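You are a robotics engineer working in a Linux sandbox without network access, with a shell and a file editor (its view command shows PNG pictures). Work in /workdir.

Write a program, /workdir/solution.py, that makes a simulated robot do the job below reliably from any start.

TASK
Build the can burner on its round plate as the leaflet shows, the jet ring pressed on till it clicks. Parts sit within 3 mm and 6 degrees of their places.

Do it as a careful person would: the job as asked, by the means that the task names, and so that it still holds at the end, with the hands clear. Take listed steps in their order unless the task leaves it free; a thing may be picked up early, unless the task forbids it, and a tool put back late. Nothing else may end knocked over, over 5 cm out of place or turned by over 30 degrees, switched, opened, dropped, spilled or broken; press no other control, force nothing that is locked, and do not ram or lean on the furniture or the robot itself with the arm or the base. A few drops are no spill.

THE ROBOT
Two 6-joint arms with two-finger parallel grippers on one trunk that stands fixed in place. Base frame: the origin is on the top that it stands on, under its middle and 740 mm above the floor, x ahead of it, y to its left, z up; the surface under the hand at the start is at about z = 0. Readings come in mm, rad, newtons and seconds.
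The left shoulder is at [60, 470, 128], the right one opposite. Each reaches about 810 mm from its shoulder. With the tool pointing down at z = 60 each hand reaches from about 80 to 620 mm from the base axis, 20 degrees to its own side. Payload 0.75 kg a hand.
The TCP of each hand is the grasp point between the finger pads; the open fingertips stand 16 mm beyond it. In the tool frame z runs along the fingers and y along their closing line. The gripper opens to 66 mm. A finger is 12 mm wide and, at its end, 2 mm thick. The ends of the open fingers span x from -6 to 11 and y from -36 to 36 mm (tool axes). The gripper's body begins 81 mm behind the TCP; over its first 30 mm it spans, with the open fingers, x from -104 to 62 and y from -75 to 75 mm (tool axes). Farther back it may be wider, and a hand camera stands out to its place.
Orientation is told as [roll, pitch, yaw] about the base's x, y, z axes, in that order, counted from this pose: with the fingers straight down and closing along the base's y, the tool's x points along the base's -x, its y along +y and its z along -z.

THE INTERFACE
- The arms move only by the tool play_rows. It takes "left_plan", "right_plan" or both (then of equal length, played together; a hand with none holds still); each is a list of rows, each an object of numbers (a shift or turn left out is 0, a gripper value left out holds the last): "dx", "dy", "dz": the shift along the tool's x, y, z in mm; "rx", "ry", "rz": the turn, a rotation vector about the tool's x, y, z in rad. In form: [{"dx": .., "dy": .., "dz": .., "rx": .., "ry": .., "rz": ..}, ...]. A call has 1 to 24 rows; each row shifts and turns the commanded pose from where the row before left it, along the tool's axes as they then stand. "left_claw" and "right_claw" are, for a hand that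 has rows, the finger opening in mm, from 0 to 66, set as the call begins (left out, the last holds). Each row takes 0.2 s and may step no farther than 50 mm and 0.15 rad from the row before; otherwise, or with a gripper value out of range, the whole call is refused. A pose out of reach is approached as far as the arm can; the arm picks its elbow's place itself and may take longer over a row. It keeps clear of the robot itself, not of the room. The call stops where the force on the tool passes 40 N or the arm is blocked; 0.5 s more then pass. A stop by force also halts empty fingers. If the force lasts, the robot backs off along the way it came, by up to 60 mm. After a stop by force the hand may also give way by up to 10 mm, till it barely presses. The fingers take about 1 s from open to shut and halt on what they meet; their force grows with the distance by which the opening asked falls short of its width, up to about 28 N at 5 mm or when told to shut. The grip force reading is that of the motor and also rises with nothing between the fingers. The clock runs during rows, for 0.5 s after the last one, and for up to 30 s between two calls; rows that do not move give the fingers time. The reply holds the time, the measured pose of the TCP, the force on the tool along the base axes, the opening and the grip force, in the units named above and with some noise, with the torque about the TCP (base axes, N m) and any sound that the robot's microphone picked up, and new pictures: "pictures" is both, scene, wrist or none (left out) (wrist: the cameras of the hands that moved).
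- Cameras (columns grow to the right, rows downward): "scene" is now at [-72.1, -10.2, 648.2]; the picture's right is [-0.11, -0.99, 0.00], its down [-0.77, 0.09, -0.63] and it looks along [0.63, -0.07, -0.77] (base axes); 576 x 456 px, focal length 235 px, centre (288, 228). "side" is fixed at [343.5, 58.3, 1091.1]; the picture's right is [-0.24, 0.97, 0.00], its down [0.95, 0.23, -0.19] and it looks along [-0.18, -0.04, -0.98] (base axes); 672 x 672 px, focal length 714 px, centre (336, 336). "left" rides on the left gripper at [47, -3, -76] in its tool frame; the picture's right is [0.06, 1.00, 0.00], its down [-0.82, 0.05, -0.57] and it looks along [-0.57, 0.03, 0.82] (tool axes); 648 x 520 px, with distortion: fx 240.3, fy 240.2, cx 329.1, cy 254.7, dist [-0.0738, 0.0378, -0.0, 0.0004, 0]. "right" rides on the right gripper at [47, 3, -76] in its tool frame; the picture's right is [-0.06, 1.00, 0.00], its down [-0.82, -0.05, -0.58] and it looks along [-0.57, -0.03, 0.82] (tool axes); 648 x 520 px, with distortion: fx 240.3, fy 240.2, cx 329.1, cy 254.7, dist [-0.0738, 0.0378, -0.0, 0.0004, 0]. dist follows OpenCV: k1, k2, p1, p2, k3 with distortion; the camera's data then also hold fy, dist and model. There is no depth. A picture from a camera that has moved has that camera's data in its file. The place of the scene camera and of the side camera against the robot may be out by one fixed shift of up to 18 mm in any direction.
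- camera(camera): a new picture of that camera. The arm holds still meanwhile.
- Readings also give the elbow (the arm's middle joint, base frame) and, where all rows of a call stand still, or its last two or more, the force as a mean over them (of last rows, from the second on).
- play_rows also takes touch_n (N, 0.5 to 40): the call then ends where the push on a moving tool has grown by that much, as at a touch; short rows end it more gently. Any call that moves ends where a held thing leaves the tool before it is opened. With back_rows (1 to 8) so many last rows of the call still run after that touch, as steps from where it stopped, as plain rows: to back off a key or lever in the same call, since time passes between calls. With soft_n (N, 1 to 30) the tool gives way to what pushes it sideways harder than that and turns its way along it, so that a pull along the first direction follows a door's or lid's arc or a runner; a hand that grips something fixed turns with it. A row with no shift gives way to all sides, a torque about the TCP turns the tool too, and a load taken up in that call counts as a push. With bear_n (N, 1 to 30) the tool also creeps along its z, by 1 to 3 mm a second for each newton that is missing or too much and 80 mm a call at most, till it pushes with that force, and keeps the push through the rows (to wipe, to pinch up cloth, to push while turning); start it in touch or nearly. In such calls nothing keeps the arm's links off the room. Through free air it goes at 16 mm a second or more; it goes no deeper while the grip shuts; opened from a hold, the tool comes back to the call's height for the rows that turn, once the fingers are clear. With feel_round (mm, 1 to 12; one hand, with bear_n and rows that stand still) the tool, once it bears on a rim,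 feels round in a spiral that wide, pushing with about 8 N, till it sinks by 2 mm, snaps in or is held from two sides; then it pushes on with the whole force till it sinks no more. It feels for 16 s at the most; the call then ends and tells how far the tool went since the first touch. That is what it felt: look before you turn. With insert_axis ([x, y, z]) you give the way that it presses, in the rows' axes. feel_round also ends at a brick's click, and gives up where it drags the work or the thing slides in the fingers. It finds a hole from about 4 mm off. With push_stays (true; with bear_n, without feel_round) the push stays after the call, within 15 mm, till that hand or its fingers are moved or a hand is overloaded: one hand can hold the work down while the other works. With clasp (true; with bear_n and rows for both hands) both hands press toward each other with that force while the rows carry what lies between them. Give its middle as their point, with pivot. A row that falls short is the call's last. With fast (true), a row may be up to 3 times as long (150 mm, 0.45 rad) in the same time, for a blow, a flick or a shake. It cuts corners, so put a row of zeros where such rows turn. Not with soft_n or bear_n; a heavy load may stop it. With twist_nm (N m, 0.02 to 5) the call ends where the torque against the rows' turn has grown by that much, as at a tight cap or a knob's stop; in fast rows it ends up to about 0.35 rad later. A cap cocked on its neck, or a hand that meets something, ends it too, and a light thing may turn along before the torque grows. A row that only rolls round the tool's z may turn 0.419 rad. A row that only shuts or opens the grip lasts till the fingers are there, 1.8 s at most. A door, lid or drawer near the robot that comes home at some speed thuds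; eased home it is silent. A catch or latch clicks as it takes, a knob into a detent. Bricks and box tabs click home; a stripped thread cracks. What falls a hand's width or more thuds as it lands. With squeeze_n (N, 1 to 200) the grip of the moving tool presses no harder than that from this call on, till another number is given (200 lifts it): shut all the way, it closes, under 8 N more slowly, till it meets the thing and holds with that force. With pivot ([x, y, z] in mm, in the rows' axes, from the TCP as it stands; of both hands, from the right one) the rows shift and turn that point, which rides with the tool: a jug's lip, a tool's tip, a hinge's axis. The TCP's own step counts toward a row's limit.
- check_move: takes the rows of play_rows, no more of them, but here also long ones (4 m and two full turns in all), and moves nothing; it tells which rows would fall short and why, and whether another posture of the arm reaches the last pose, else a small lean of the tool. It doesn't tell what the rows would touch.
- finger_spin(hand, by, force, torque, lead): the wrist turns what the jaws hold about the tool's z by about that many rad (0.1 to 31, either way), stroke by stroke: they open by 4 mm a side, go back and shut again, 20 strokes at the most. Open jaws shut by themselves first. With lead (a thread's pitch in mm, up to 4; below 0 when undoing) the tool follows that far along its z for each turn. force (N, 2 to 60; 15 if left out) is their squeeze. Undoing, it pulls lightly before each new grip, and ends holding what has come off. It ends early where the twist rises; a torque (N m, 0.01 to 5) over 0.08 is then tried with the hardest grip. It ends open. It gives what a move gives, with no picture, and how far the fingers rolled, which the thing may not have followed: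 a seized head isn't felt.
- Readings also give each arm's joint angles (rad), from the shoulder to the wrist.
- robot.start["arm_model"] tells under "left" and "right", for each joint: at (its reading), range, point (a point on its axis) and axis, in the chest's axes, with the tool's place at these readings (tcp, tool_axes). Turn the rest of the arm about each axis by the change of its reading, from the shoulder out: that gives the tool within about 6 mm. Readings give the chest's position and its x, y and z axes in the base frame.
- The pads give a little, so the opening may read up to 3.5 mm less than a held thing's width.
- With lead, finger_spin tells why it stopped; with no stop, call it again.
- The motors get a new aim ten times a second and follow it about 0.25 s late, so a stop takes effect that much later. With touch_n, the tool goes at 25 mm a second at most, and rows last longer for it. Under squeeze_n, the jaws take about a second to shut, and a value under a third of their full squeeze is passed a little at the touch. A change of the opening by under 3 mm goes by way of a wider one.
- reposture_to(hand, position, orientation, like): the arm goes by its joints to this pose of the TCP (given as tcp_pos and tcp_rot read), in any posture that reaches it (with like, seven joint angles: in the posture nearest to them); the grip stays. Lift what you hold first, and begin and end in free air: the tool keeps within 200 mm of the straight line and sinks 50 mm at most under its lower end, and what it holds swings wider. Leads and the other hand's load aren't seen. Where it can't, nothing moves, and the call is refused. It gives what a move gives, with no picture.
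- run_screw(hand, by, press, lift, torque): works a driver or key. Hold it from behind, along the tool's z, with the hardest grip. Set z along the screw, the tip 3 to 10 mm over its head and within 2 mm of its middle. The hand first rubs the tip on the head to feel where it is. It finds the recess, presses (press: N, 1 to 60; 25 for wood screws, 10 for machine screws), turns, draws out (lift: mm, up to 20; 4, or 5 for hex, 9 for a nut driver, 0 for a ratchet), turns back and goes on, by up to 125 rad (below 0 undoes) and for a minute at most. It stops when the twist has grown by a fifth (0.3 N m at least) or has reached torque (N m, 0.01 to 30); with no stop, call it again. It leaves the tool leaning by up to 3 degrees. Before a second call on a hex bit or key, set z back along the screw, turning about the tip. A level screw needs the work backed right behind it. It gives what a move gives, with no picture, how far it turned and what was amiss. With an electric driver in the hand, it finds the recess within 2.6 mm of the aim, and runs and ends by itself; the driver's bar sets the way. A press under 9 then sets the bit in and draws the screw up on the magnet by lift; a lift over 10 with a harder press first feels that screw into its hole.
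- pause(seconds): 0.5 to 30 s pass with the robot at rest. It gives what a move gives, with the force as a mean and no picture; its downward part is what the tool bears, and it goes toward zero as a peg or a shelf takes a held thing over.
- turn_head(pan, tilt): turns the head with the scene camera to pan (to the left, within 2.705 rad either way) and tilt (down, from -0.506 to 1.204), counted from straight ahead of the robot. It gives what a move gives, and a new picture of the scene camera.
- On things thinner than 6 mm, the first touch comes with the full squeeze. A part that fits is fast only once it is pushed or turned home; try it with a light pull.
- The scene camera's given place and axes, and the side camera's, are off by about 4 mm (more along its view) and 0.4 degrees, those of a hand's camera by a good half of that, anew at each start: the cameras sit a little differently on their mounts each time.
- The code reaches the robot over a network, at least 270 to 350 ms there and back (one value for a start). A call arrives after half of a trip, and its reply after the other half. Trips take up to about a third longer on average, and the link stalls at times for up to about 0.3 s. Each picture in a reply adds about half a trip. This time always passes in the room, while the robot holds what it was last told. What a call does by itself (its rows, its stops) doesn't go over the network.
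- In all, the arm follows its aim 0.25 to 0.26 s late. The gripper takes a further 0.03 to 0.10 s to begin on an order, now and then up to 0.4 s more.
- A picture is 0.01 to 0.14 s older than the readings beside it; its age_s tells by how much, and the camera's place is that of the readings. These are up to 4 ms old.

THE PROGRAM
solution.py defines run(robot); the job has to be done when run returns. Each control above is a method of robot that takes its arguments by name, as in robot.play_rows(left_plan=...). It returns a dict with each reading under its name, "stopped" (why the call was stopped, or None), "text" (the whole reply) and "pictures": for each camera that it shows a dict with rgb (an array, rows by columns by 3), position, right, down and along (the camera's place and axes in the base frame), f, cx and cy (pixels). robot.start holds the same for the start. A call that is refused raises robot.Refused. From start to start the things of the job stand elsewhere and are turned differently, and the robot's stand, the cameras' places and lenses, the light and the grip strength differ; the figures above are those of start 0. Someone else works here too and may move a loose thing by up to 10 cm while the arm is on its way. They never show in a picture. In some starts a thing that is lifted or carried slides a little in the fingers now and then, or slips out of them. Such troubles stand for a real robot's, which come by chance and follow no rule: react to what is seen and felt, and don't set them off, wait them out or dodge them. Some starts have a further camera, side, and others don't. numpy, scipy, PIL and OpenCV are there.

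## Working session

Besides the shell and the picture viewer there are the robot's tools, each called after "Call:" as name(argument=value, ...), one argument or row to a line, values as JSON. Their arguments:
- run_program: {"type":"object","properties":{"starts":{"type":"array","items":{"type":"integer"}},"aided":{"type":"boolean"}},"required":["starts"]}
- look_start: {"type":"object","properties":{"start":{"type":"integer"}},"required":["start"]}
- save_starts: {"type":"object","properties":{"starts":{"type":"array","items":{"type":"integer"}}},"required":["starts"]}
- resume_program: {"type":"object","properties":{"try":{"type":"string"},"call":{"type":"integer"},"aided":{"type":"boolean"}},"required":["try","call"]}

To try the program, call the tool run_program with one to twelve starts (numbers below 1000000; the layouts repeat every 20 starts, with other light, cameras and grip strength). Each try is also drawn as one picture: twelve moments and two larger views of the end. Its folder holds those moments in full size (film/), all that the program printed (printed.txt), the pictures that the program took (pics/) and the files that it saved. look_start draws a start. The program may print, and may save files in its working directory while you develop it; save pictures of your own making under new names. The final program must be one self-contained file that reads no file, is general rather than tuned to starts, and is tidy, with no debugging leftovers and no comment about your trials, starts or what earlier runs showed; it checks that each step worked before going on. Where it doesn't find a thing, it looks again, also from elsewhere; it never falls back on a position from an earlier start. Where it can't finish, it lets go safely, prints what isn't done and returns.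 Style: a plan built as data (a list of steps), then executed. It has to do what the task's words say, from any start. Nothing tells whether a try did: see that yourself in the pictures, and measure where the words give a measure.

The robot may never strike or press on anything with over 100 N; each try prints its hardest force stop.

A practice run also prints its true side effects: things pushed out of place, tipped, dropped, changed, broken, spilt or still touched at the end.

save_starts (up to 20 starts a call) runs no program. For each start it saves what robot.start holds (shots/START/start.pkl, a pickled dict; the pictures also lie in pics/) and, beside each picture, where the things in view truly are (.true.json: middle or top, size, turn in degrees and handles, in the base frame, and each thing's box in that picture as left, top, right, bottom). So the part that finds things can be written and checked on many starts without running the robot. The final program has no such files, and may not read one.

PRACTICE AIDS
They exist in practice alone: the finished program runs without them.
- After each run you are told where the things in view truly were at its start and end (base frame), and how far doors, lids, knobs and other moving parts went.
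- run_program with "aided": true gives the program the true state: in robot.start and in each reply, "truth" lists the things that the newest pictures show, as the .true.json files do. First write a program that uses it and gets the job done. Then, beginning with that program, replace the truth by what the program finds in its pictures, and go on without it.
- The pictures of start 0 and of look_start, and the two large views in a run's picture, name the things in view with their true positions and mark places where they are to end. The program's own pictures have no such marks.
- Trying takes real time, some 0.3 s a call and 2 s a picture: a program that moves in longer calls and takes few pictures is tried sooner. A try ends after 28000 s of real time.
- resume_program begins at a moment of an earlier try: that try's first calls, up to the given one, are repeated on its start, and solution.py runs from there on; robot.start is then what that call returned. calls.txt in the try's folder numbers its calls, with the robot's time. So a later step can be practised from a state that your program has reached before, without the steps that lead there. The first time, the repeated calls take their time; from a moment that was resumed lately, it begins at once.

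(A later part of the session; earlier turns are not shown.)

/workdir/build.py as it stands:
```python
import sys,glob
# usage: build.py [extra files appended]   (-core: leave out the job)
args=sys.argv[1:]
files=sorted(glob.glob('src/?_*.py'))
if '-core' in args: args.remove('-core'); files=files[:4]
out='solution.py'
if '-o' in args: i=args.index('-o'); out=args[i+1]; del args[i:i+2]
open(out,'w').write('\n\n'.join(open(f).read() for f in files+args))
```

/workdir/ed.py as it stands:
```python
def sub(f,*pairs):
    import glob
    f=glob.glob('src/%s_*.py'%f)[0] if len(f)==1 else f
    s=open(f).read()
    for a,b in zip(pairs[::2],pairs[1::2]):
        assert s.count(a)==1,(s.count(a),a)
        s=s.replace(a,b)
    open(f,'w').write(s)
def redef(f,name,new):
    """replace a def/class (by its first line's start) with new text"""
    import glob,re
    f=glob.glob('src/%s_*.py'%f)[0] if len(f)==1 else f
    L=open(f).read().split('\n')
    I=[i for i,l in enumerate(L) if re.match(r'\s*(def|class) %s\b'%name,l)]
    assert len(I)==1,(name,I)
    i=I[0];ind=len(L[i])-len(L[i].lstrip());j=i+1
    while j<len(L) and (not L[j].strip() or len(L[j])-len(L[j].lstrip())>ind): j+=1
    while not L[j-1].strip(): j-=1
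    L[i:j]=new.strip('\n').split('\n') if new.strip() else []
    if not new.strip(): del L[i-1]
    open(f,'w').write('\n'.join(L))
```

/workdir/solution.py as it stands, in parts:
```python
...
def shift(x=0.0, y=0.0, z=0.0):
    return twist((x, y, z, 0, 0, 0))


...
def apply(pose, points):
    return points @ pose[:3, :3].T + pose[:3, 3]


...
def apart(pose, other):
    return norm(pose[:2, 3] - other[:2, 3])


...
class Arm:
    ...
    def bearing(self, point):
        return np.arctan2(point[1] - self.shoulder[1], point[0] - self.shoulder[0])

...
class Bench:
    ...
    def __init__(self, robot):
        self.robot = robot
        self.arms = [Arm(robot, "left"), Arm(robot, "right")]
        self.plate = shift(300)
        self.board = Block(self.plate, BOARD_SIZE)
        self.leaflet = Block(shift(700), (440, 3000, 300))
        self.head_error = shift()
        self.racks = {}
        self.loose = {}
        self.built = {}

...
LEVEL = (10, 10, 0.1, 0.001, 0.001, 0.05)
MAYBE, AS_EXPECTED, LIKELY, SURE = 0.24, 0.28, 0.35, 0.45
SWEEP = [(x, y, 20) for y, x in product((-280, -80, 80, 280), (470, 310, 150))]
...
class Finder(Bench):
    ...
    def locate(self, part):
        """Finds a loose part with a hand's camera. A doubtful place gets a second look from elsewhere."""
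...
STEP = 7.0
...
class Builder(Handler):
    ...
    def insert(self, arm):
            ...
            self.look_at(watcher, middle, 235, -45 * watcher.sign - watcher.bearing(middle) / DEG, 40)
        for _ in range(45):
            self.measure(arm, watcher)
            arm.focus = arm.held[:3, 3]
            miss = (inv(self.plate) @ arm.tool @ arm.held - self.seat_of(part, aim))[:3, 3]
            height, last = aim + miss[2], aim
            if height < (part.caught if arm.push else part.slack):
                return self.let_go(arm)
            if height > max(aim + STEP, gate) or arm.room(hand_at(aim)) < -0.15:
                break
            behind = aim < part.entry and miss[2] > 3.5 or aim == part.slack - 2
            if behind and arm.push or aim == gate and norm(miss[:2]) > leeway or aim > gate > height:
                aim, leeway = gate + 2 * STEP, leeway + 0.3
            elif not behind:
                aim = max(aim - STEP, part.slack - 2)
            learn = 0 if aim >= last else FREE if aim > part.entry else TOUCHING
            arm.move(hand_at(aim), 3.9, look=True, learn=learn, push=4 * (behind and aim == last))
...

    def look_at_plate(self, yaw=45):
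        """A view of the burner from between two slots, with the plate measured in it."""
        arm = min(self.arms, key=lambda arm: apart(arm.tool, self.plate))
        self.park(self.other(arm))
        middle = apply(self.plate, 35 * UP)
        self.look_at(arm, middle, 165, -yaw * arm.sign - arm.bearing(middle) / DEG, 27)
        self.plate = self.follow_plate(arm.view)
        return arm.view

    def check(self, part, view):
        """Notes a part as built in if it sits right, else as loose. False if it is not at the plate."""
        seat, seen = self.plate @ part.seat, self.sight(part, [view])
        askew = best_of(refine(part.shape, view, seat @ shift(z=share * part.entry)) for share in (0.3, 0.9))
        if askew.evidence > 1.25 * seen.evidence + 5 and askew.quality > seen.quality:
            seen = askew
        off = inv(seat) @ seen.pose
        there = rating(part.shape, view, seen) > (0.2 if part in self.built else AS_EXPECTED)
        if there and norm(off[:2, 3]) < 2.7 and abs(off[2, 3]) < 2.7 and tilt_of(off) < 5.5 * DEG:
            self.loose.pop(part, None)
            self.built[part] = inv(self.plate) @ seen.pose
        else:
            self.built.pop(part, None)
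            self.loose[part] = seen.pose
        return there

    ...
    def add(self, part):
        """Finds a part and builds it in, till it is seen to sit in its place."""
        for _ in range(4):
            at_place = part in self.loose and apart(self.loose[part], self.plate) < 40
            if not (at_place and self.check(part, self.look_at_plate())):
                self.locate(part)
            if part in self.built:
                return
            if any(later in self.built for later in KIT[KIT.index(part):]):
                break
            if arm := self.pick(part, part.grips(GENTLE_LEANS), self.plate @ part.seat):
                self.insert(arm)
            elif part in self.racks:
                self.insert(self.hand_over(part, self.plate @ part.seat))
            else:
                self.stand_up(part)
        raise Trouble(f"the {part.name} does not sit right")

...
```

```bash
cd /workdir && cp -r src src_024 && python3 - <<'E'
from ed import *
sub('i','''            if height > max(aim + STEP, gate) or arm.room''','''            if height > max(aim, gate) + STEP or arm.room''')
sub('i','''    def check(self, part, view):''','''    def check(self, part, view, least_rating=BARELY):''',
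'''> (0.2 if part in self.built else AS_EXPECTED)''','''> least_rating''',
'''            if not (at_place and self.check(part, self.look_at_plate())):
                self.locate(part)
''','''            if not (at_place and self.check(part, self.look_at_plate(), AS_EXPECTED)):
                self.locate(part)
                if apart(self.loose[part], self.plate) < 5:
                    self.check(part, self.look_at_plate())
''',
'''    def look_at_plate(self, yaw=45):''','''    def look_at_plate(self):''',
'''-yaw * arm.sign - arm.bearing(middle)''','''-45 * arm.sign - arm.bearing(middle)''')
sub('g','MAYBE, AS_EXPECTED, LIKELY, SURE = 0.24, 0.28, 0.35, 0.45','BARELY, MAYBE, AS_EXPECTED, LIKELY, SURE = 0.2, 0.24, 0.28, 0.35, 0.45  # ratings of a sighting')
sub('f','''        self.plate = shift(300)
''','''        self.plate = shift(300)  # till these three are seen, they only keep the hands high and back
''')
E
grep -n "look_at_plate" src/*.py; python3 build.py; python3 -m pyflakes solution.py 2>&1 | head; awk 'length>110' solution.py; cat src/b_shapes.py
```

```text
src/i_job.py:84:    def look_at_plate(self):
src/i_job.py:113:            view = self.look_at_plate()
src/i_job.py:122:            if not (at_place and self.check(part, self.look_at_plate(), AS_EXPECTED)):
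src/i_job.py:125:                    self.check(part, self.look_at_plate())
src/i_job.py:168:            self.check(part, self.look_at_plate())
src/i_job.py:174:        view = self.look_at_plate()
python3.13: No module named pyflakes
# ---------------------------------------------------------------- shapes

def circle(radius, z, count=60):
    """Points round the z axis, each with its tangent: rows of six numbers."""
    angle = (np.arange(count) + 0.5) * 2 * np.pi / count
    cos, sin = np.cos(angle), np.sin(angle)
    return np.c_[radius * cos, radius * sin, np.full(count, z), -sin, cos, np.zeros(count)]


def line(start, end, spacing=2.5):
    """Points between two ends, each with its tangent."""
    span = np.subtract(end, start)
    count = max(2, round(norm(span) / spacing))
    share = (np.arange(count)[:, None] + 1) / (count + 1)
    return np.c_[start + share * span, np.tile(unit(span), (count, 1))]


def sides(corners):
    return zip(corners, corners[1:] + corners[:1])


def stencil(corners):
    """A test of whether points (a >= 0, b) lie inside a polygon."""
    cells = np.zeros((1000, 1000), np.uint8)
    cv2.fillPoly(cells, [np.round(np.add(corners, (0, 1)) * 10).astype(np.int32)], 1)

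    def cell(value):
        return np.clip(value * 10 + 0.5, 0, 999).astype(np.int32)

    return lambda a, b: cells[cell(b + 1), cell(a)] > 0


class Shape:
    """A rigid thing as a camera sees it. Its origin is the middle of its underside."""
    size = (0.0, 0.0, 0.0)
    radius = 0.0
    paint = ()

    def __init__(self, edges):
        self.sharp = np.vstack(edges)
        self.hull = self.sharp[::3, :3]

    @property
    def centre(self):
        return np.array([0, 0, self.size[2] / 2])

    @property
    def bound(self):
        return norm(np.array(self.size) / 2 + (self.radius, 0, 0))

    def block(self, pose):
        return Block(pose, self.size, self.radius)

    def resting(self, way):
        """Its pose, turned this way, with its middle over the origin and its lowest point at z = 0."""
        return shift(*-apply(way, self.centre)[:2], -apply(way, self.hull)[:, 2].min()) @ way

    def edges(self, eye):
        return self.sharp

    def edge_on(self, eye):
        return False

    def solid(self, points):
        return np.zeros(points.shape[:-1], bool)

    def hides(self, points, eye):
        """Which of the points this shape hides from the eye."""
        rays = unit(eye - points)
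        nearest = ((self.centre - points) * rays).sum(1, keepdims=True)
        hidden = norm(points + nearest * rays - self.centre, axis=1) < self.bound
        lengths = nearest[hidden] + np.arange(-self.bound, self.bound, 0.5)
        probes = points[hidden, None] + lengths[..., None] * rays[hidden, None]
        hidden[hidden] = (self.solid(probes.astype(np.float32)) & (lengths > 1.2)).any(1)
        return hidden


def rectangle(length, width, z=0.0):
    corners = [(x * length / 2, y * width / 2, z) for x, y in ((-1, -1), (1, -1), (1, 1), (-1, 1))]
    return Shape([line(*ends, 10) for ends in sides(corners)])


class Round(Shape):
    """A turned part, given by its section (radius, z) and the corners that show as rims."""
    best_lean = 12
    spins = np.arange(24) * 15 * DEG
    ways = [turn(z=yaw * DEG) @ turn(y=tilt * DEG)
            for tilt, step in ((0, 360), (14, 90), (30, 90), (90, 20), (180, 360))
            for yaw in range(0, 360, step)]

    def __init__(self, section, rims, paint):
        super().__init__([circle(*section[i], max(36, round(section[i][0] * 2.5))) for i in rims])
        self.inside = stencil(section)
        self.hull = np.vstack([circle(*corner, 16)[:, :3] for corner in section if corner[0]])
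        self.flanks = [(low, high) for low, high in sides(section)
                       if high[1] - low[1] > 5 and abs(high[0] - low[0]) < 1]
        self.radius, height = np.max(section, axis=0)
        self.size = (0, 0, height)
        self.paint = [(colour, circle(radius, z, 20)[:, :3]) for colour, radius, z in paint]

    def edges(self, eye):
        found = [self.sharp]
        for (low, high), sign in product(self.flanks, (-1, 1)):
            if low[0] < norm(eye[:2]):
                angle = np.arctan2(eye[1], eye[0]) + sign * np.arccos(low[0] / norm(eye[:2]))
                ends = [(r * np.cos(angle), r * np.sin(angle), z) for r, z in (low, high)]
                found.append(line(*ends, max(1.5, 0.9 / norm(unit(eye - ends[1])[:2]))))
        return np.vstack(found)

    def solid(self, points):
        return self.inside(np.sqrt(points[..., 0] ** 2 + points[..., 1] ** 2) + 0.2, points[..., 2])


class Plate(Round):
    """The priming plate: a disc with a seat for the cup and four slotted blocks."""
    NEAR, FAR, HALF, TOP = 33.35, 58.65, 4.47, 22.0
    ways = [turn(z=yaw * DEG) for yaw in range(-40, 41, 10)]

    def __init__(self):
        super().__init__([(0, 0), (64, 2), (64, 7.9), (30.3, 7.9), (30.3, 11.8), (28.2, 11.8),
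                          (27, 8), (0, 8)], (1, 2, 4, 5),
                         [("slate", radius, 8) for radius in (15, 36, 46, 54, 61)])
        self.size = (0, 0, self.TOP)
        edges = []
        for inset in (1.78, 0):
            near, far, half = self.NEAR + inset, self.FAR - inset, self.HALF - inset
            corners = [(near, -half), (far, -half), (far, half), (near, half)]
            edges += [line((*a, self.TOP), (*b, self.TOP)) for a, b in sides(corners)]
        edges += [line((*corner, 8), (*corner, self.TOP)) for corner in corners]
        vectors = np.vstack(edges).reshape(-1, 3)
        self.sharp = np.vstack([self.sharp] + [apply(turn(z=k * 90 * DEG), vectors).reshape(-1, 6)
                                               for k in range(4)])

    def solid(self, points):
        x, y, z = np.abs(points[..., 0]), np.abs(points[..., 1]), points[..., 2]
        along, across = np.maximum(x, y), np.minimum(x, y)
        block = (along > self.NEAR) & (along < self.FAR) & (across < self.HALF) & (z < self.TOP)
        return block | super().solid(points)


class Support(Shape):
    """A pot support: an arch of sheet in its y-z plane, notched from above or from below."""
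    size = (2.0, 110.0, 78.0)
    best_lean = 24
    spins = (0.0, np.pi)
    ways = [turn(z=yaw * DEG) @ turn(y=tilt * DEG)
            for tilt, step in ((3, 180), (25, 20), (55, 20), (78, 15), (90, 12), (108, 12))
            for yaw in range(0, 360, step)]

    def __init__(self, colour, notch_up):
        arch = [(25, 58), (37, 46), (37, 0), (55, 0), (55, 74), (51, 78)]
        if notch_up:
            half = [(0, 58), *arch, (3.5, 78), (1.5, 74), (1.5, 68), (0, 68)]
        else:
            half = [(0, 68), (1.5, 68), (1.5, 62), (3.5, 58), *arch, (0, 78)]
        edges = [line((0, *a), (0, *b)) for a, b in zip(half, half[1:])]
        for z in (30, 46, 62):
            hole = circle(3.8, 0, 10)[:, [2, 0, 1, 5, 3, 4]]
            edges.append(hole * (1, 1, 1, -1, -1, -1) + (0, 46, z, 0, 0, 0))
        super().__init__(edges + [edge * (1, -1, 1, 1, 1, -1) for edge in edges])
        self.inside = stencil(half)
        spots = [(y, 68) for y in range(8, 40, 4)] + list(product((40, 46, 52), (22, 38, 54, 70)))
        self.paint = [(colour, np.array([(x, sign * y, z) for y, z in spots]))
                      for x, sign in product((-1, 1), repeat=2)]

    def edges(self, eye):
        """The outline: on the far face where the cut side shows, else on the near one."""
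        outward = np.cross(self.sharp[:, 3:], (1, 0, 0))
        cut_shows = ((eye - self.sharp[:, :3]) * outward).sum(1) > 0
        edges = self.sharp.copy()
        edges[:, 0] = np.where(cut_shows, -1, 1) * np.sign(eye[0])
        return np.vstack([edges, edges[cut_shows] * (-1, 1, 1, 1, 1, 1)])

    def edge_on(self, eye):
        return abs(unit(eye - self.centre)[0]) < 0.2

    def solid(self, points):
        return (np.abs(points[..., 0]) < 0.999) & self.inside(np.abs(points[..., 1]), points[..., 2])


def finger_edges(opening):
    """The edges of both fingers that a hand's own camera sees, in the tool's frame."""
    ends = [((-1.5, 0, 16), (6.7, 0, 16)), ((-1.21, 0, 16), (-17.49, 4.45, -30)),
            ((8.66, 1.87, 16), (17.92, 21.68, -30))]
    return Shape([line(*(np.add(pair, (0, opening / 2, 0)) * (1, sign, 1)), 1.5)
                  for pair, sign in product(ends, (-1, 1))])


def hand_spheres(opening):
    """Spheres (x, y, z, radius) that cover the hand, in the tool's frame."""
    sections = [(16, -1.5, 9, 2, 0), (8, -4, 10, 5.5, 0), (-2, -8, 12, 10, 1), (-15, -12, 15, 15, 3),
                (-30, -17.5, 18, 22, 5), (-45, -22, 21, 40, 7), (-62, -26, 24, 42, 8)]
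    fingers = [(x, sign * (opening / 2 + out), z, radius) for z, low, high, thick, radius in sections
               for x, out, sign in product((low, (low + high) / 2, high), (0, thick), (-1, 1))]
    body = product(np.linspace(-98, 56, 8), np.linspace(-69, 69, 7), (-87, -125), (12,))
    camera = product((35, 62), (-18, 0, 18), (-72,), (12,))
    wrist = [(0, 0, -160, 55), (0, 0, -200, 55)]
    return np.array([*fingers, *body, *camera, *wrist], float)


def hand_blocks(tool):
    """A hand as an obstacle to the other one: fingers, body and wrist."""
    return [Block(tool @ shift(z=-60), (50, 100, 76)), Block(tool @ shift(-21, 0, -140), (166, 150, 70)),
            Block(tool @ shift(z=-250), (0, 0, 110), 55)]
```

```bash
cd /workdir && python3 - <<'E'
from ed import *
sub('i','''                if apart(self.loose[part], self.plate) < 5:
''','''                if norm(apply(self.loose[part] - self.plate @ part.seat, part.shape.centre)) < 5:
''')
sub('f','''        self.plate = shift(300)  # till these three are seen, they only keep the hands high and back
''','''        self.plate = shift(300)  # these three only serve as obstacles till find_work has measured them
''')
E
python3 build.py; python3 -c "import solution"; awk 'length>110' solution.py; grep -c . solution.py; grep -n -i "truth\|open(\|pickle\|print(" solution.py
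```

```text
1295
1535:            print(f"Not done: {'; '.join(step.text for step in steps)}.")
1545:            print(f"Trouble: {trouble}.")
1548:    print("The can burner is built.")
```

Call:
run_program(
  starts=[100,101,102,103,104,105,106,107,108,109,110,111],
)

```text
start 100: the program ran to its end; ended at 619 s after 196 calls; force stops 0; side effects: none; picture: runs/025_start100/film.png
truly, at the start (base frame, mm): blue fuel cup middle [452.0, -77.0, 18.0], turned 64.0 degrees; black felt wick middle [207.0, 198.0, 22.0], turned -5.0 degrees; copper inner wall middle [271.0, 321.0, 26.0], turned -178.0 degrees; brass filler plug middle [510.0, -305.0, 11.0], turned -63.0 degrees; steel pot support middle [355.0, -220.0, 48.0], turned -90.0 degrees; brass pot support middle [430.0, -220.0, 48.0], turned -90.0 degrees; red jet ring middle [177.0, -158.0, 21.0], turned -20.0 degrees; steel priming plate middle [309.0, -20.0, 20.0], turned -90.0 degrees; can burner board middle [344.0, -20.0, 12.0], turned -90.0 degrees; can burner leaflet middle [617.0, 46.0, 133.0], turned -90.0 degrees
truly, at the end (base frame, mm): blue fuel cup middle [309.0, -20.0, 26.0], turned 34.0 degrees; black felt wick middle [309.0, -20.0, 33.0], turned 24.0 degrees; copper inner wall middle [309.0, -20.0, 37.0], turned -163.0 degrees; brass filler plug middle [309.0, -21.0, 60.0], turned -139.0 degrees; steel pot support middle [309.0, -19.0, 56.0], turned -90.0 degrees; brass pot support middle [308.0, -20.0, 56.0], turned 180.0 degrees; red jet ring middle [309.0, -20.0, 42.0], turned -93.0 degrees; steel priming plate middle [309.0, -20.0, 20.0], turned -90.0 degrees; can burner board middle [344.0, -20.0, 12.0], turned -90.0 degrees; teal pack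 towel middle [165.0, -762.0, 21.0], its own corners [[262.0, -681.0, 1.0], [236.0, -755.0, 1.0], [125.0, -864.0, 18.0], [182.0, -691.0, 7.0]], 22% lying open; blue bandana middle [470.0, -768.0, 25.0], its own corners [[526.0, -728.0, 38.0], [614.0, -743.0, 8.0], [357.0, -746.0, 91.0], [341.0, -805.0, 0.0]], 21% lying open
Trouble: the blue fuel cup is not where it was.
The can burner is built.

start 101: the program ran to its end; ended at 613 s after 196 calls; force stops 0; side effects: none; picture: runs/025_start101/film.png
truly, at the start (base frame, mm): blue fuel cup middle [385.0, -42.0, 18.0], turned 84.0 degrees; black felt wick middle [339.0, 301.0, 22.0], turned -51.0 degrees; copper inner wall middle [213.0, 198.0, 26.0], turned 108.0 degrees; brass filler plug middle [156.0, 10.0, 19.0], turned 16.0 degrees; steel pot support middle [305.0, -170.0, 48.0], turned -90.0 degrees; brass pot support middle [380.0, -170.0, 48.0], turned -90.0 degrees; red jet ring middle [207.0, -233.0, 24.0], turned -112.0 degrees; can burner board middle [294.0, 30.0, 12.0], turned -90.0 degrees; steel priming plate middle [259.0, 30.0, 20.0], turned -90.0 degrees; can burner leaflet middle [566.0, 35.0, 133.0], turned -89.0 degrees
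truly, at the end (base frame, mm): blue fuel cup middle [259.0, 31.0, 26.0], turned 120.0 degrees; black felt wick middle [259.0, 31.0, 33.0], turned -64.0 degrees; copper inner wall middle [259.0, 31.0, 37.0], turned 123.0 degrees; brass filler plug middle [259.0, 30.0, 60.0], turned 5.0 degrees; steel pot support middle [259.0, 30.0, 56.0], turned -90.0 degrees; brass pot support middle [259.0, 30.0, 56.0], turned 180.0 degrees; red jet ring middle [259.0, 31.0, 42.0], turned -111.0 degrees; blue bandana middle [420.0, -718.0, 25.0], its own corners [[476.0, -678.0, 38.0], [564.0, -693.0, 8.0], [307.0, -696.0, 91.0], [291.0, -755.0, 0.0]], 21% lying open; teal pack towel middle [115.0, -712.0, 21.0], its own corners [[212.0, -631.0, 1.0], [186.0, -705.0, 1.0], [75.0, -814.0, 18.0], [132.0, -641.0, 7.0]], 22% lying open; steel priming plate middle [259.0, 30.0, 20.0], turned -90.0 degrees; can burner board middle [294.0, 30.0, 12.0], turned -90.0 degrees
The can burner is built.

start 102: the program ran to its end; ended at 652 s after 206 calls; force stops 0; side effects: none; picture: runs/025_start102/film.png
truly, at the start (base frame, mm): blue fuel cup middle [176.0, -133.0, 14.0], turned -72.0 degrees; black felt wick middle [368.0, 143.0, 22.0], turned -36.0 degrees; copper inner wall middle [150.0, 16.0, 18.0], turned -91.0 degrees; brass filler plug middle [262.0, -319.0, 19.0], turned 153.0 degrees; steel pot support middle [355.0, -220.0, 48.0], turned -90.0 degrees; brass pot support middle [430.0, -220.0, 48.0], turned -90.0 degrees; red jet ring middle [437.0, 12.0, 24.0], turned 66.0 degrees; steel priming plate middle [309.0, -20.0, 20.0], turned -90.0 degrees; can burner board middle [344.0, -20.0, 12.0], turned -90.0 degrees; can burner leaflet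 middle [619.0, 24.0, 133.0], turned -91.0 degrees
truly, at the end (base frame, mm): blue fuel cup middle [309.0, -20.0, 26.0], turned 124.0 degrees; black felt wick middle [308.0, -20.0, 33.0], turned -36.0 degrees; copper inner wall middle [308.0, -20.0, 37.0], turned -99.0 degrees; brass filler plug middle [308.0, -19.0, 60.0], turned -176.0 degrees; steel pot support middle [309.0, -20.0, 56.0], turned -90.0 degrees; brass pot support middle [310.0, -20.0, 56.0], turned 180.0 degrees; red jet ring middle [309.0, -20.0, 42.0], turned 36.0 degrees; steel priming plate middle [309.0, -20.0, 20.0], turned -90.0 degrees; can burner board middle [344.0, -20.0, 12.0], turned -90.0 degrees; teal pack towel middle [165.0, -762.0, 21.0], its own corners [[261.0, -681.0, 1.0], [236.0, -755.0, 1.0], [125.0, -864.0, 18.0], [182.0, -691.0, 7.0]], 22% lying open; blue bandana middle [470.0, -768.0, 25.0], its own corners [[526.0, -728.0, 38.0], [613.0, -743.0, 8.0], [357.0, -746.0, 91.0], [341.0, -805.0, 0.0]], 21% lying open
The can burner is built.

start 103: the program ran to its end; ended at 716 s after 199 calls; force stops 0; side effects: none; picture: runs/025_start103/film.png
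truly, at the start (base frame, mm): blue fuel cup middle [150.0, 141.0, 9.0], turned 158.0 degrees; black felt wick middle [370.0, 279.0, 22.0], turned 89.0 degrees; copper inner wall middle [341.0, 348.0, 26.0], turned 104.0 degrees; brass filler plug middle [180.0, -110.0, 14.0], turned 51.0 degrees; steel pot support middle [355.0, -170.0, 48.0], turned -90.0 degrees; brass pot support middle [430.0, -170.0, 48.0], turned -90.0 degrees; red jet ring middle [160.0, 35.0, 15.0], turned -71.0 degrees; steel priming plate middle [309.0, 30.0, 20.0], turned -90.0 degrees; can burner board middle [344.0, 30.0, 12.0], turned -90.0 degrees; can burner leaflet middle [610.0, -46.0, 133.0], turned -89.0 degrees
truly, at the end (base frame, mm): blue fuel cup middle [309.0, 30.0, 26.0], turned -167.0 degrees; black felt wick middle [309.0, 30.0, 33.0], turned 91.0 degrees; copper inner wall middle [310.0, 30.0, 37.0], turned 91.0 degrees; brass filler plug middle [309.0, 31.0, 60.0], turned -42.0 degrees; steel pot support middle [309.0, 30.0, 56.0], turned -90.0 degrees; brass pot support middle [309.0, 30.0, 56.0], turned 180.0 degrees; red jet ring middle [309.0, 30.0, 42.0], turned -143.0 degrees; teal pack towel middle [165.0, -712.0, 21.0], its own corners [[262.0, -631.0, 1.0], [236.0, -705.0, 1.0], [125.0, -814.0, 18.0], [182.0, -641.0, 7.0]], 22% lying open; blue bandana middle [470.0, -718.0, 25.0], its own corners [[526.0, -678.0, 38.0], [614.0, -693.0, 8.0], [357.0, -696.0, 91.0], [341.0, -755.0, 0.0]], 21% lying open; steel priming plate middle [309.0, 30.0, 20.0], turned -90.0 degrees; can burner board middle [344.0, 30.0, 12.0], turned -90.0 degrees
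The can burner is built.

start 104: the program ran to its end; ended at 724 s after 235 calls; force stops 0; side effects: none; picture: runs/025_start104/film.png
truly, at the start (base frame, mm): blue fuel cup middle [381.0, 365.0, 18.0], turned -46.0 degrees; black felt wick middle [440.0, 209.0, 22.0], turned -33.0 degrees; copper inner wall middle [292.0, 331.0, 26.0], turned 50.0 degrees; brass filler plug middle [182.0, -33.0, 15.0], turned 15.0 degrees; steel pot support middle [355.0, -120.0, 48.0], turned -90.0 degrees; brass pot support middle [430.0, -120.0, 48.0], turned -90.0 degrees; red jet ring middle [181.0, -186.0, 21.0], turned 102.0 degrees; steel priming plate middle [309.0, 80.0, 20.0], turned -90.0 degrees; can burner board middle [344.0, 80.0, 12.0], turned -90.0 degrees; can burner leaflet middle [604.0, 80.0, 133.0], turned -90.0 degrees
truly, at the end (base frame, mm): blue fuel cup middle [310.0, 80.0, 26.0], turned -89.0 degrees; black felt wick middle [310.0, 80.0, 33.0], turned -57.0 degrees; copper inner wall middle [310.0, 80.0, 37.0], turned 33.0 degrees; brass filler plug middle [310.0, 80.0, 60.0], turned -92.0 degrees; steel pot support middle [309.0, 81.0, 56.0], turned -90.0 degrees; brass pot support middle [309.0, 80.0, 56.0], turned 0.0 degrees; red jet ring middle [310.0, 80.0, 42.0], turned 54.0 degrees; teal pack towel middle [165.0, -662.0, 21.0], its own corners [[261.0, -581.0, 1.0], [236.0, -655.0, 1.0], [125.0, -764.0, 18.0], [182.0, -591.0, 7.0]], 22% lying open; blue bandana middle [470.0, -668.0, 25.0], its own corners [[526.0, -628.0, 38.0], [613.0, -643.0, 8.0], [357.0, -646.0, 91.0], [341.0, -705.0, 0.0]], 21% lying open; steel priming plate middle [309.0, 80.0, 20.0], turned -90.0 degrees; can burner board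 middle [344.0, 80.0, 12.0], turned -90.0 degrees
Trouble: the brass pot support does not go in.
The can burner is built.

start 105: the program ran to its end; ended at 755 s after 252 calls; force stops 0; side effects: none; picture: runs/025_start105/film.png
truly, at the start (base frame, mm): blue fuel cup middle [174.0, 132.0, 14.0], turned -42.0 degrees; black felt wick middle [294.0, 317.0, 22.0], turned -86.0 degrees; copper inner wall middle [217.0, 253.0, 26.0], turned 42.0 degrees; brass filler plug middle [179.0, -23.0, 11.0], turned 22.0 degrees; steel pot support middle [355.0, -220.0, 48.0], turned -90.0 degrees; brass pot support middle [430.0, -220.0, 48.0], turned -90.0 degrees; red jet ring middle [239.0, -154.0, 24.0], turned 57.0 degrees; steel priming plate middle [309.0, -20.0, 20.0], turned -90.0 degrees; can burner board middle [344.0, -20.0, 12.0], turned -90.0 degrees; can burner leaflet middle [607.0, -8.0, 133.0], turned -90.0 degrees
truly, at the end (base frame, mm): blue fuel cup middle [309.0, -20.0, 26.0], turned 139.0 degrees; black felt wick middle [309.0, -21.0, 33.0], turned -85.0 degrees; copper inner wall middle [309.0, -21.0, 37.0], turned 86.0 degrees; brass filler plug middle [309.0, -20.0, 60.0], turned 39.0 degrees; steel pot support middle [309.0, -20.0, 56.0], turned -90.0 degrees; brass pot support middle [308.0, -20.0, 56.0], turned 180.0 degrees; red jet ring middle [309.0, -20.0, 42.0], turned 42.0 degrees; steel priming plate middle [309.0, -20.0, 20.0], turned -90.0 degrees; can burner board middle [344.0, -20.0, 12.0], turned -90.0 degrees; teal pack towel middle [165.0, -762.0, 21.0], its own corners [[261.0, -681.0, 1.0], [236.0, -755.0, 1.0], [125.0, -864.0, 18.0], [182.0, -691.0, 7.0]], 22% lying open; blue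 bandana middle [470.0, -768.0, 25.0], its own corners [[526.0, -728.0, 38.0], [613.0, -743.0, 8.0], [357.0, -746.0, 91.0], [341.0, -805.0, 0.0]], 21% lying open
Trouble: the blue fuel cup lies so that no hand can take it.
Trouble: the blue fuel cup lies so that no hand can take it.
Trouble: the black felt wick is not where it was.
The can burner is built.

start 106: the program ran to its end; ended at 618 s after 193 calls; force stops 0; side effects: none; picture: runs/025_start106/film.png
truly, at the start (base frame, mm): blue fuel cup middle [362.0, 257.0, 18.0], turned 13.0 degrees; black felt wick middle [198.0, 27.0, 22.0], turned 6.0 degrees; copper inner wall middle [232.0, 251.0, 26.0], turned 1.0 degrees; brass filler plug middle [443.0, -121.0, 19.0], turned -97.0 degrees; steel pot support middle [355.0, -220.0, 48.0], turned -90.0 degrees; brass pot support middle [430.0, -220.0, 48.0], turned -90.0 degrees; red jet ring middle [219.0, -162.0, 24.0], turned -80.0 degrees; steel priming plate middle [309.0, -20.0, 20.0], turned -90.0 degrees; can burner board middle [344.0, -20.0, 12.0], turned -90.0 degrees; can burner leaflet middle [610.0, -30.0, 133.0], turned -88.0 degrees
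truly, at the end (base frame, mm): blue fuel cup middle [309.0, -20.0, 26.0], turned -1.0 degrees; black felt wick middle [310.0, -21.0, 33.0], turned 21.0 degrees; copper inner wall middle [310.0, -20.0, 37.0], turned -17.0 degrees; brass filler plug middle [309.0, -20.0, 60.0], turned 7.0 degrees; steel pot support middle [309.0, -20.0, 56.0], turned -90.0 degrees; brass pot support middle [308.0, -20.0, 56.0], turned 180.0 degrees; red jet ring middle [309.0, -20.0, 42.0], turned -92.0 degrees; steel priming plate middle [309.0, -20.0, 20.0], turned -90.0 degrees; can burner board middle [344.0, -20.0, 12.0], turned -90.0 degrees; teal pack towel middle [165.0, -762.0, 21.0], its own corners [[262.0, -681.0, 1.0], [236.0, -755.0, 1.0], [125.0, -864.0, 18.0], [182.0, -691.0, 7.0]], 22% lying open; blue bandana middle [470.0, -768.0, 25.0], its own corners [[526.0, -728.0, 38.0], [614.0, -743.0, 8.0], [357.0, -746.0, 91.0], [341.0, -805.0, 0.0]], 21% lying open
Trouble: the copper inner wall is not where it was.
The can burner is built.

start 107: the program ran to its end; ended at 754 s after 223 calls; force stops 0; side effects: none; picture: runs/025_start107/film.png
truly, at the start (base frame, mm): blue fuel cup middle [265.0, 358.0, 18.0], turned -178.0 degrees; black felt wick middle [332.0, 318.0, 22.0], turned -171.0 degrees; copper inner wall middle [127.0, 54.0, 21.0], turned -27.0 degrees; brass filler plug middle [243.0, -182.0, 19.0], turned -56.0 degrees; steel pot support middle [305.0, -120.0, 48.0], turned -90.0 degrees; brass pot support middle [380.0, -120.0, 48.0], turned -90.0 degrees; red jet ring middle [327.0, -220.0, 24.0], turned -167.0 degrees; steel priming plate middle [259.0, 80.0, 20.0], turned -90.0 degrees; can burner board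 middle [294.0, 80.0, 12.0], turned -90.0 degrees; can burner leaflet middle [554.0, 80.0, 133.0], turned -90.0 degrees
truly, at the end (base frame, mm): blue fuel cup middle [259.0, 80.0, 26.0], turned 170.0 degrees; black felt wick middle [259.0, 80.0, 33.0], turned 177.0 degrees; copper inner wall middle [258.0, 80.0, 37.0], turned 6.0 degrees; brass filler plug middle [258.0, 80.0, 60.0], turned -25.0 degrees; steel pot support middle [259.0, 80.0, 56.0], turned -90.0 degrees; brass pot support middle [259.0, 80.0, 56.0], turned -180.0 degrees; red jet ring middle [259.0, 80.0, 42.0], turned 149.0 degrees; blue bandana middle [420.0, -668.0, 25.0], its own corners [[476.0, -628.0, 38.0], [564.0, -643.0, 8.0], [307.0, -646.0, 91.0], [291.0, -705.0, 0.0]], 21% lying open; teal pack towel middle [115.0, -662.0, 21.0], its own corners [[212.0, -581.0, 1.0], [186.0, -655.0, 1.0], [75.0, -764.0, 18.0], [132.0, -591.0, 7.0]], 22% lying open; steel priming plate middle [259.0, 80.0, 20.0], turned -90.0 degrees; can burner board middle [294.0, 80.0, 12.0], turned -90.0 degrees; can burner leaflet middle [554.0, 80.0, 133.0], turned -90.0 degrees
The can burner is built.

start 108: the program ran to its end; ended at 683 s after 220 calls; force stops 0; side effects: none; picture: runs/025_start108/film.png
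truly, at the start (base frame, mm): blue fuel cup middle [311.0, 296.0, 18.0], turned -39.0 degrees; black felt wick middle [391.0, 276.0, 22.0], turned -171.0 degrees; copper inner wall middle [379.0, 175.0, 26.0], turned 159.0 degrees; brass filler plug middle [257.0, -180.0, 19.0], turned -21.0 degrees; steel pot support middle [305.0, -120.0, 48.0], turned -90.0 degrees; brass pot support middle [380.0, -120.0, 48.0], turned -90.0 degrees; red jet ring middle [125.0, 116.0, 20.0], turned -137.0 degrees; blue bandana middle [420.0, -668.0, 25.0], its own corners [[476.0, -628.0, 38.0], [563.0, -643.0, 8.0], [307.0, -646.0, 91.0], [291.0, -705.0, 0.0]], 21% lying open; can burner leaflet middle [554.0, 80.0, 133.0], turned -90.0 degrees; teal pack towel middle [115.0, -662.0, 21.0], its own corners [[211.0, -581.0, 1.0], [186.0, -655.0, 1.0], [75.0, -764.0, 18.0], [132.0, -591.0, 7.0]], 22% lying open; can burner board middle [294.0, 80.0, 12.0], turned -90.0 degrees; steel priming plate middle [259.0, 80.0, 20.0], turned -90.0 degrees
truly, at the end (base frame, mm): blue fuel cup middle [259.0, 80.0, 26.0], turned -56.0 degrees; black felt wick middle [259.0, 81.0, 33.0], turned 160.0 degrees; copper inner wall middle [259.0, 81.0, 37.0], turned 126.0 degrees; brass filler plug middle [259.0, 80.0, 60.0], turned 24.0 degrees; steel pot support middle [259.0, 79.0, 56.0], turned -90.0 degrees; brass pot support middle [258.0, 80.0, 56.0], turned 180.0 degrees; red jet ring middle [259.0, 80.0, 42.0], turned -60.0 degrees; blue bandana middle [420.0, -668.0, 25.0], its own corners [[476.0, -628.0, 38.0], [563.0, -643.0, 8.0], [307.0, -646.0, 91.0], [291.0, -705.0, 0.0]], 21% lying open; teal pack towel middle [115.0, -662.0, 21.0], its own corners [[211.0, -581.0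, 1.0], [186.0, -655.0, 1.0], [75.0, -764.0, 18.0], [132.0, -591.0, 7.0]], 22% lying open; steel priming plate middle [259.0, 80.0, 20.0], turned -90.0 degrees; can burner board middle [294.0, 80.0, 12.0], turned -90.0 degrees; can burner leaflet middle [554.0, 80.0, 133.0], turned -90.0 degrees
Trouble: the brass pot support does not go in.
The can burner is built.

start 109: the program ran to its end; ended at 585 s after 186 calls; force stops 0; side effects: none; picture: runs/025_start109/film.png
truly, at the start (base frame, mm): blue fuel cup middle [344.0, 210.0, 18.0], turned -56.0 degrees; black felt wick middle [219.0, 289.0, 22.0], turned 153.0 degrees; copper inner wall middle [419.0, 212.0, 26.0], turned 58.0 degrees; brass filler plug middle [306.0, -261.0, 19.0], turned 168.0 degrees; steel pot support middle [355.0, -220.0, 48.0], turned -90.0 degrees; brass pot support middle [430.0, -220.0, 48.0], turned -90.0 degrees; red jet ring middle [137.0, 55.0, 15.0], turned -69.0 degrees; steel priming plate middle [309.0, -20.0, 20.0], turned -90.0 degrees; can burner board middle [344.0, -20.0, 12.0], turned -90.0 degrees; can burner leaflet middle [611.0, -8.0, 133.0], turned -92.0 degrees
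truly, at the end (base frame, mm): blue fuel cup middle [309.0, -20.0, 26.0], turned -73.0 degrees; black felt wick middle [310.0, -19.0, 33.0], turned -146.0 degrees; copper inner wall middle [309.0, -20.0, 37.0], turned 48.0 degrees; brass filler plug middle [309.0, -20.0, 60.0], turned -163.0 degrees; steel pot support middle [309.0, -20.0, 56.0], turned -90.0 degrees; brass pot support middle [309.0, -20.0, 56.0], turned 180.0 degrees; red jet ring middle [309.0, -20.0, 42.0], turned -22.0 degrees; steel priming plate middle [309.0, -20.0, 20.0], turned -90.0 degrees; can burner board middle [344.0, -20.0, 12.0], turned -90.0 degrees; teal pack towel middle [165.0, -762.0, 21.0], its own corners [[262.0, -681.0, 1.0], [236.0, -755.0, 1.0], [125.0, -864.0, 18.0], [182.0, -691.0, 7.0]], 22% lying open; blue bandana middle [470.0, -768.0, 25.0], its own corners [[526.0, -728.0, 38.0], [614.0, -743.0, 8.0], [357.0, -746.0, 91.0], [341.0, -805.0, 0.0]], 21% lying open
Trouble: the brass filler plug is not where it was.
The can burner is built.

start 110: the program ran to its end; ended at 821 s after 235 calls; force stops 0; side effects: none; picture: runs/025_start110/film.png
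truly, at the start (base frame, mm): blue fuel cup middle [229.0, 166.0, 18.0], turned -68.0 degrees; black felt wick middle [259.0, 299.0, 22.0], turned 134.0 degrees; copper inner wall middle [117.0, 255.0, 26.0], turned -3.0 degrees; brass filler plug middle [352.0, -23.0, 19.0], turned 68.0 degrees; steel pot support middle [255.0, -170.0, 48.0], turned -90.0 degrees; brass pot support middle [330.0, -170.0, 48.0], turned -90.0 degrees; red jet ring middle [124.0, -84.0, 24.0], turned -30.0 degrees; can burner leaflet middle [522.0, 23.0, 133.0], turned -90.0 degrees; can burner board middle [244.0, 30.0, 12.0], turned -90.0 degrees; steel priming plate middle [209.0, 30.0, 20.0], turned -90.0 degrees
truly, at the end (base frame, mm): blue fuel cup middle [209.0, 30.0, 26.0], turned -50.0 degrees; black felt wick middle [210.0, 30.0, 33.0], turned 165.0 degrees; copper inner wall middle [210.0, 30.0, 37.0], turned 118.0 degrees; brass filler plug middle [210.0, 30.0, 60.0], turned 68.0 degrees; steel pot support middle [209.0, 29.0, 56.0], turned -90.0 degrees; brass pot support middle [209.0, 30.0, 56.0], turned -180.0 degrees; red jet ring middle [209.0, 30.0, 42.0], turned -60.0 degrees; blue bandana middle [370.0, -718.0, 25.0], its own corners [[426.0, -678.0, 38.0], [513.0, -693.0, 8.0], [257.0, -696.0, 91.0], [241.0, -755.0, 0.0]], 21% lying open; steel priming plate middle [209.0, 30.0, 20.0], turned -90.0 degrees; can burner board middle [244.0, 30.0, 12.0], turned -90.0 degrees; teal pack towel middle [65.0, -712.0, 21.0], its own corners [[161.0, -631.0, 1.0], [136.0, -705.0, 1.0], [25.0, -814.0, 18.0], [82.0, -641.0, 7.0]], 22% lying open; can burner leaflet middle [522.0, 23.0, 133.0], turned -90.0 degrees
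Trouble: the right arm stopped: stopped in row 8 (right hand): the held thing left the tool; the commanded pose is now the measured one.
The can burner is built.

start 111: the program ran to its end; ended at 560 s after 180 calls; force stops 0; side effects: none; picture: runs/025_start111/film.png
truly, at the start (base frame, mm): blue fuel cup middle [117.0, 18.0, 9.0], turned 30.0 degrees; black felt wick middle [457.0, 215.0, 22.0], turned -64.0 degrees; copper inner wall middle [467.0, -36.0, 26.0], turned 176.0 degrees; brass filler plug middle [231.0, -133.0, 19.0], turned -103.0 degrees; steel pot support middle [355.0, -120.0, 48.0], turned -90.0 degrees; brass pot support middle [430.0, -120.0, 48.0], turned -90.0 degrees; red jet ring middle [439.0, 132.0, 24.0], turned -60.0 degrees; steel priming plate middle [309.0, 80.0, 20.0], turned -90.0 degrees; can burner board middle [344.0, 80.0, 12.0], turned -90.0 degrees; can burner leaflet middle [620.0, 54.0, 133.0], turned -91.0 degrees
truly, at the end (base frame, mm): blue fuel cup middle [308.0, 80.0, 26.0], turned 145.0 degrees; black felt wick middle [309.0, 81.0, 33.0], turned -52.0 degrees; copper inner wall middle [308.0, 81.0, 37.0], turned -166.0 degrees; brass filler plug middle [308.0, 81.0, 60.0], turned -100.0 degrees; steel pot support middle [309.0, 80.0, 56.0], turned -90.0 degrees; brass pot support middle [308.0, 80.0, 56.0], turned 180.0 degrees; red jet ring middle [308.0, 80.0, 42.0], turned -58.0 degrees; teal pack towel middle [165.0, -662.0, 21.0], its own corners [[262.0, -581.0, 1.0], [236.0, -655.0, 1.0], [125.0, -764.0, 18.0], [182.0, -591.0, 7.0]], 22% lying open; blue bandana middle [470.0, -668.0, 25.0], its own corners [[526.0, -628.0, 38.0], [614.0, -643.0, 8.0], [357.0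, -646.0, 91.0], [341.0, -705.0, 0.0]], 21% lying open; steel priming plate middle [309.0, 80.0, 20.0], turned -90.0 degrees; can burner board middle [344.0, 80.0, 12.0], turned -90.0 degrees
The can burner is built.
```

```bash
cd /workdir && cp -r src src_025 && cp solution.py final_025.py && python3 build.py dev.py
```

```text
(no output)
```

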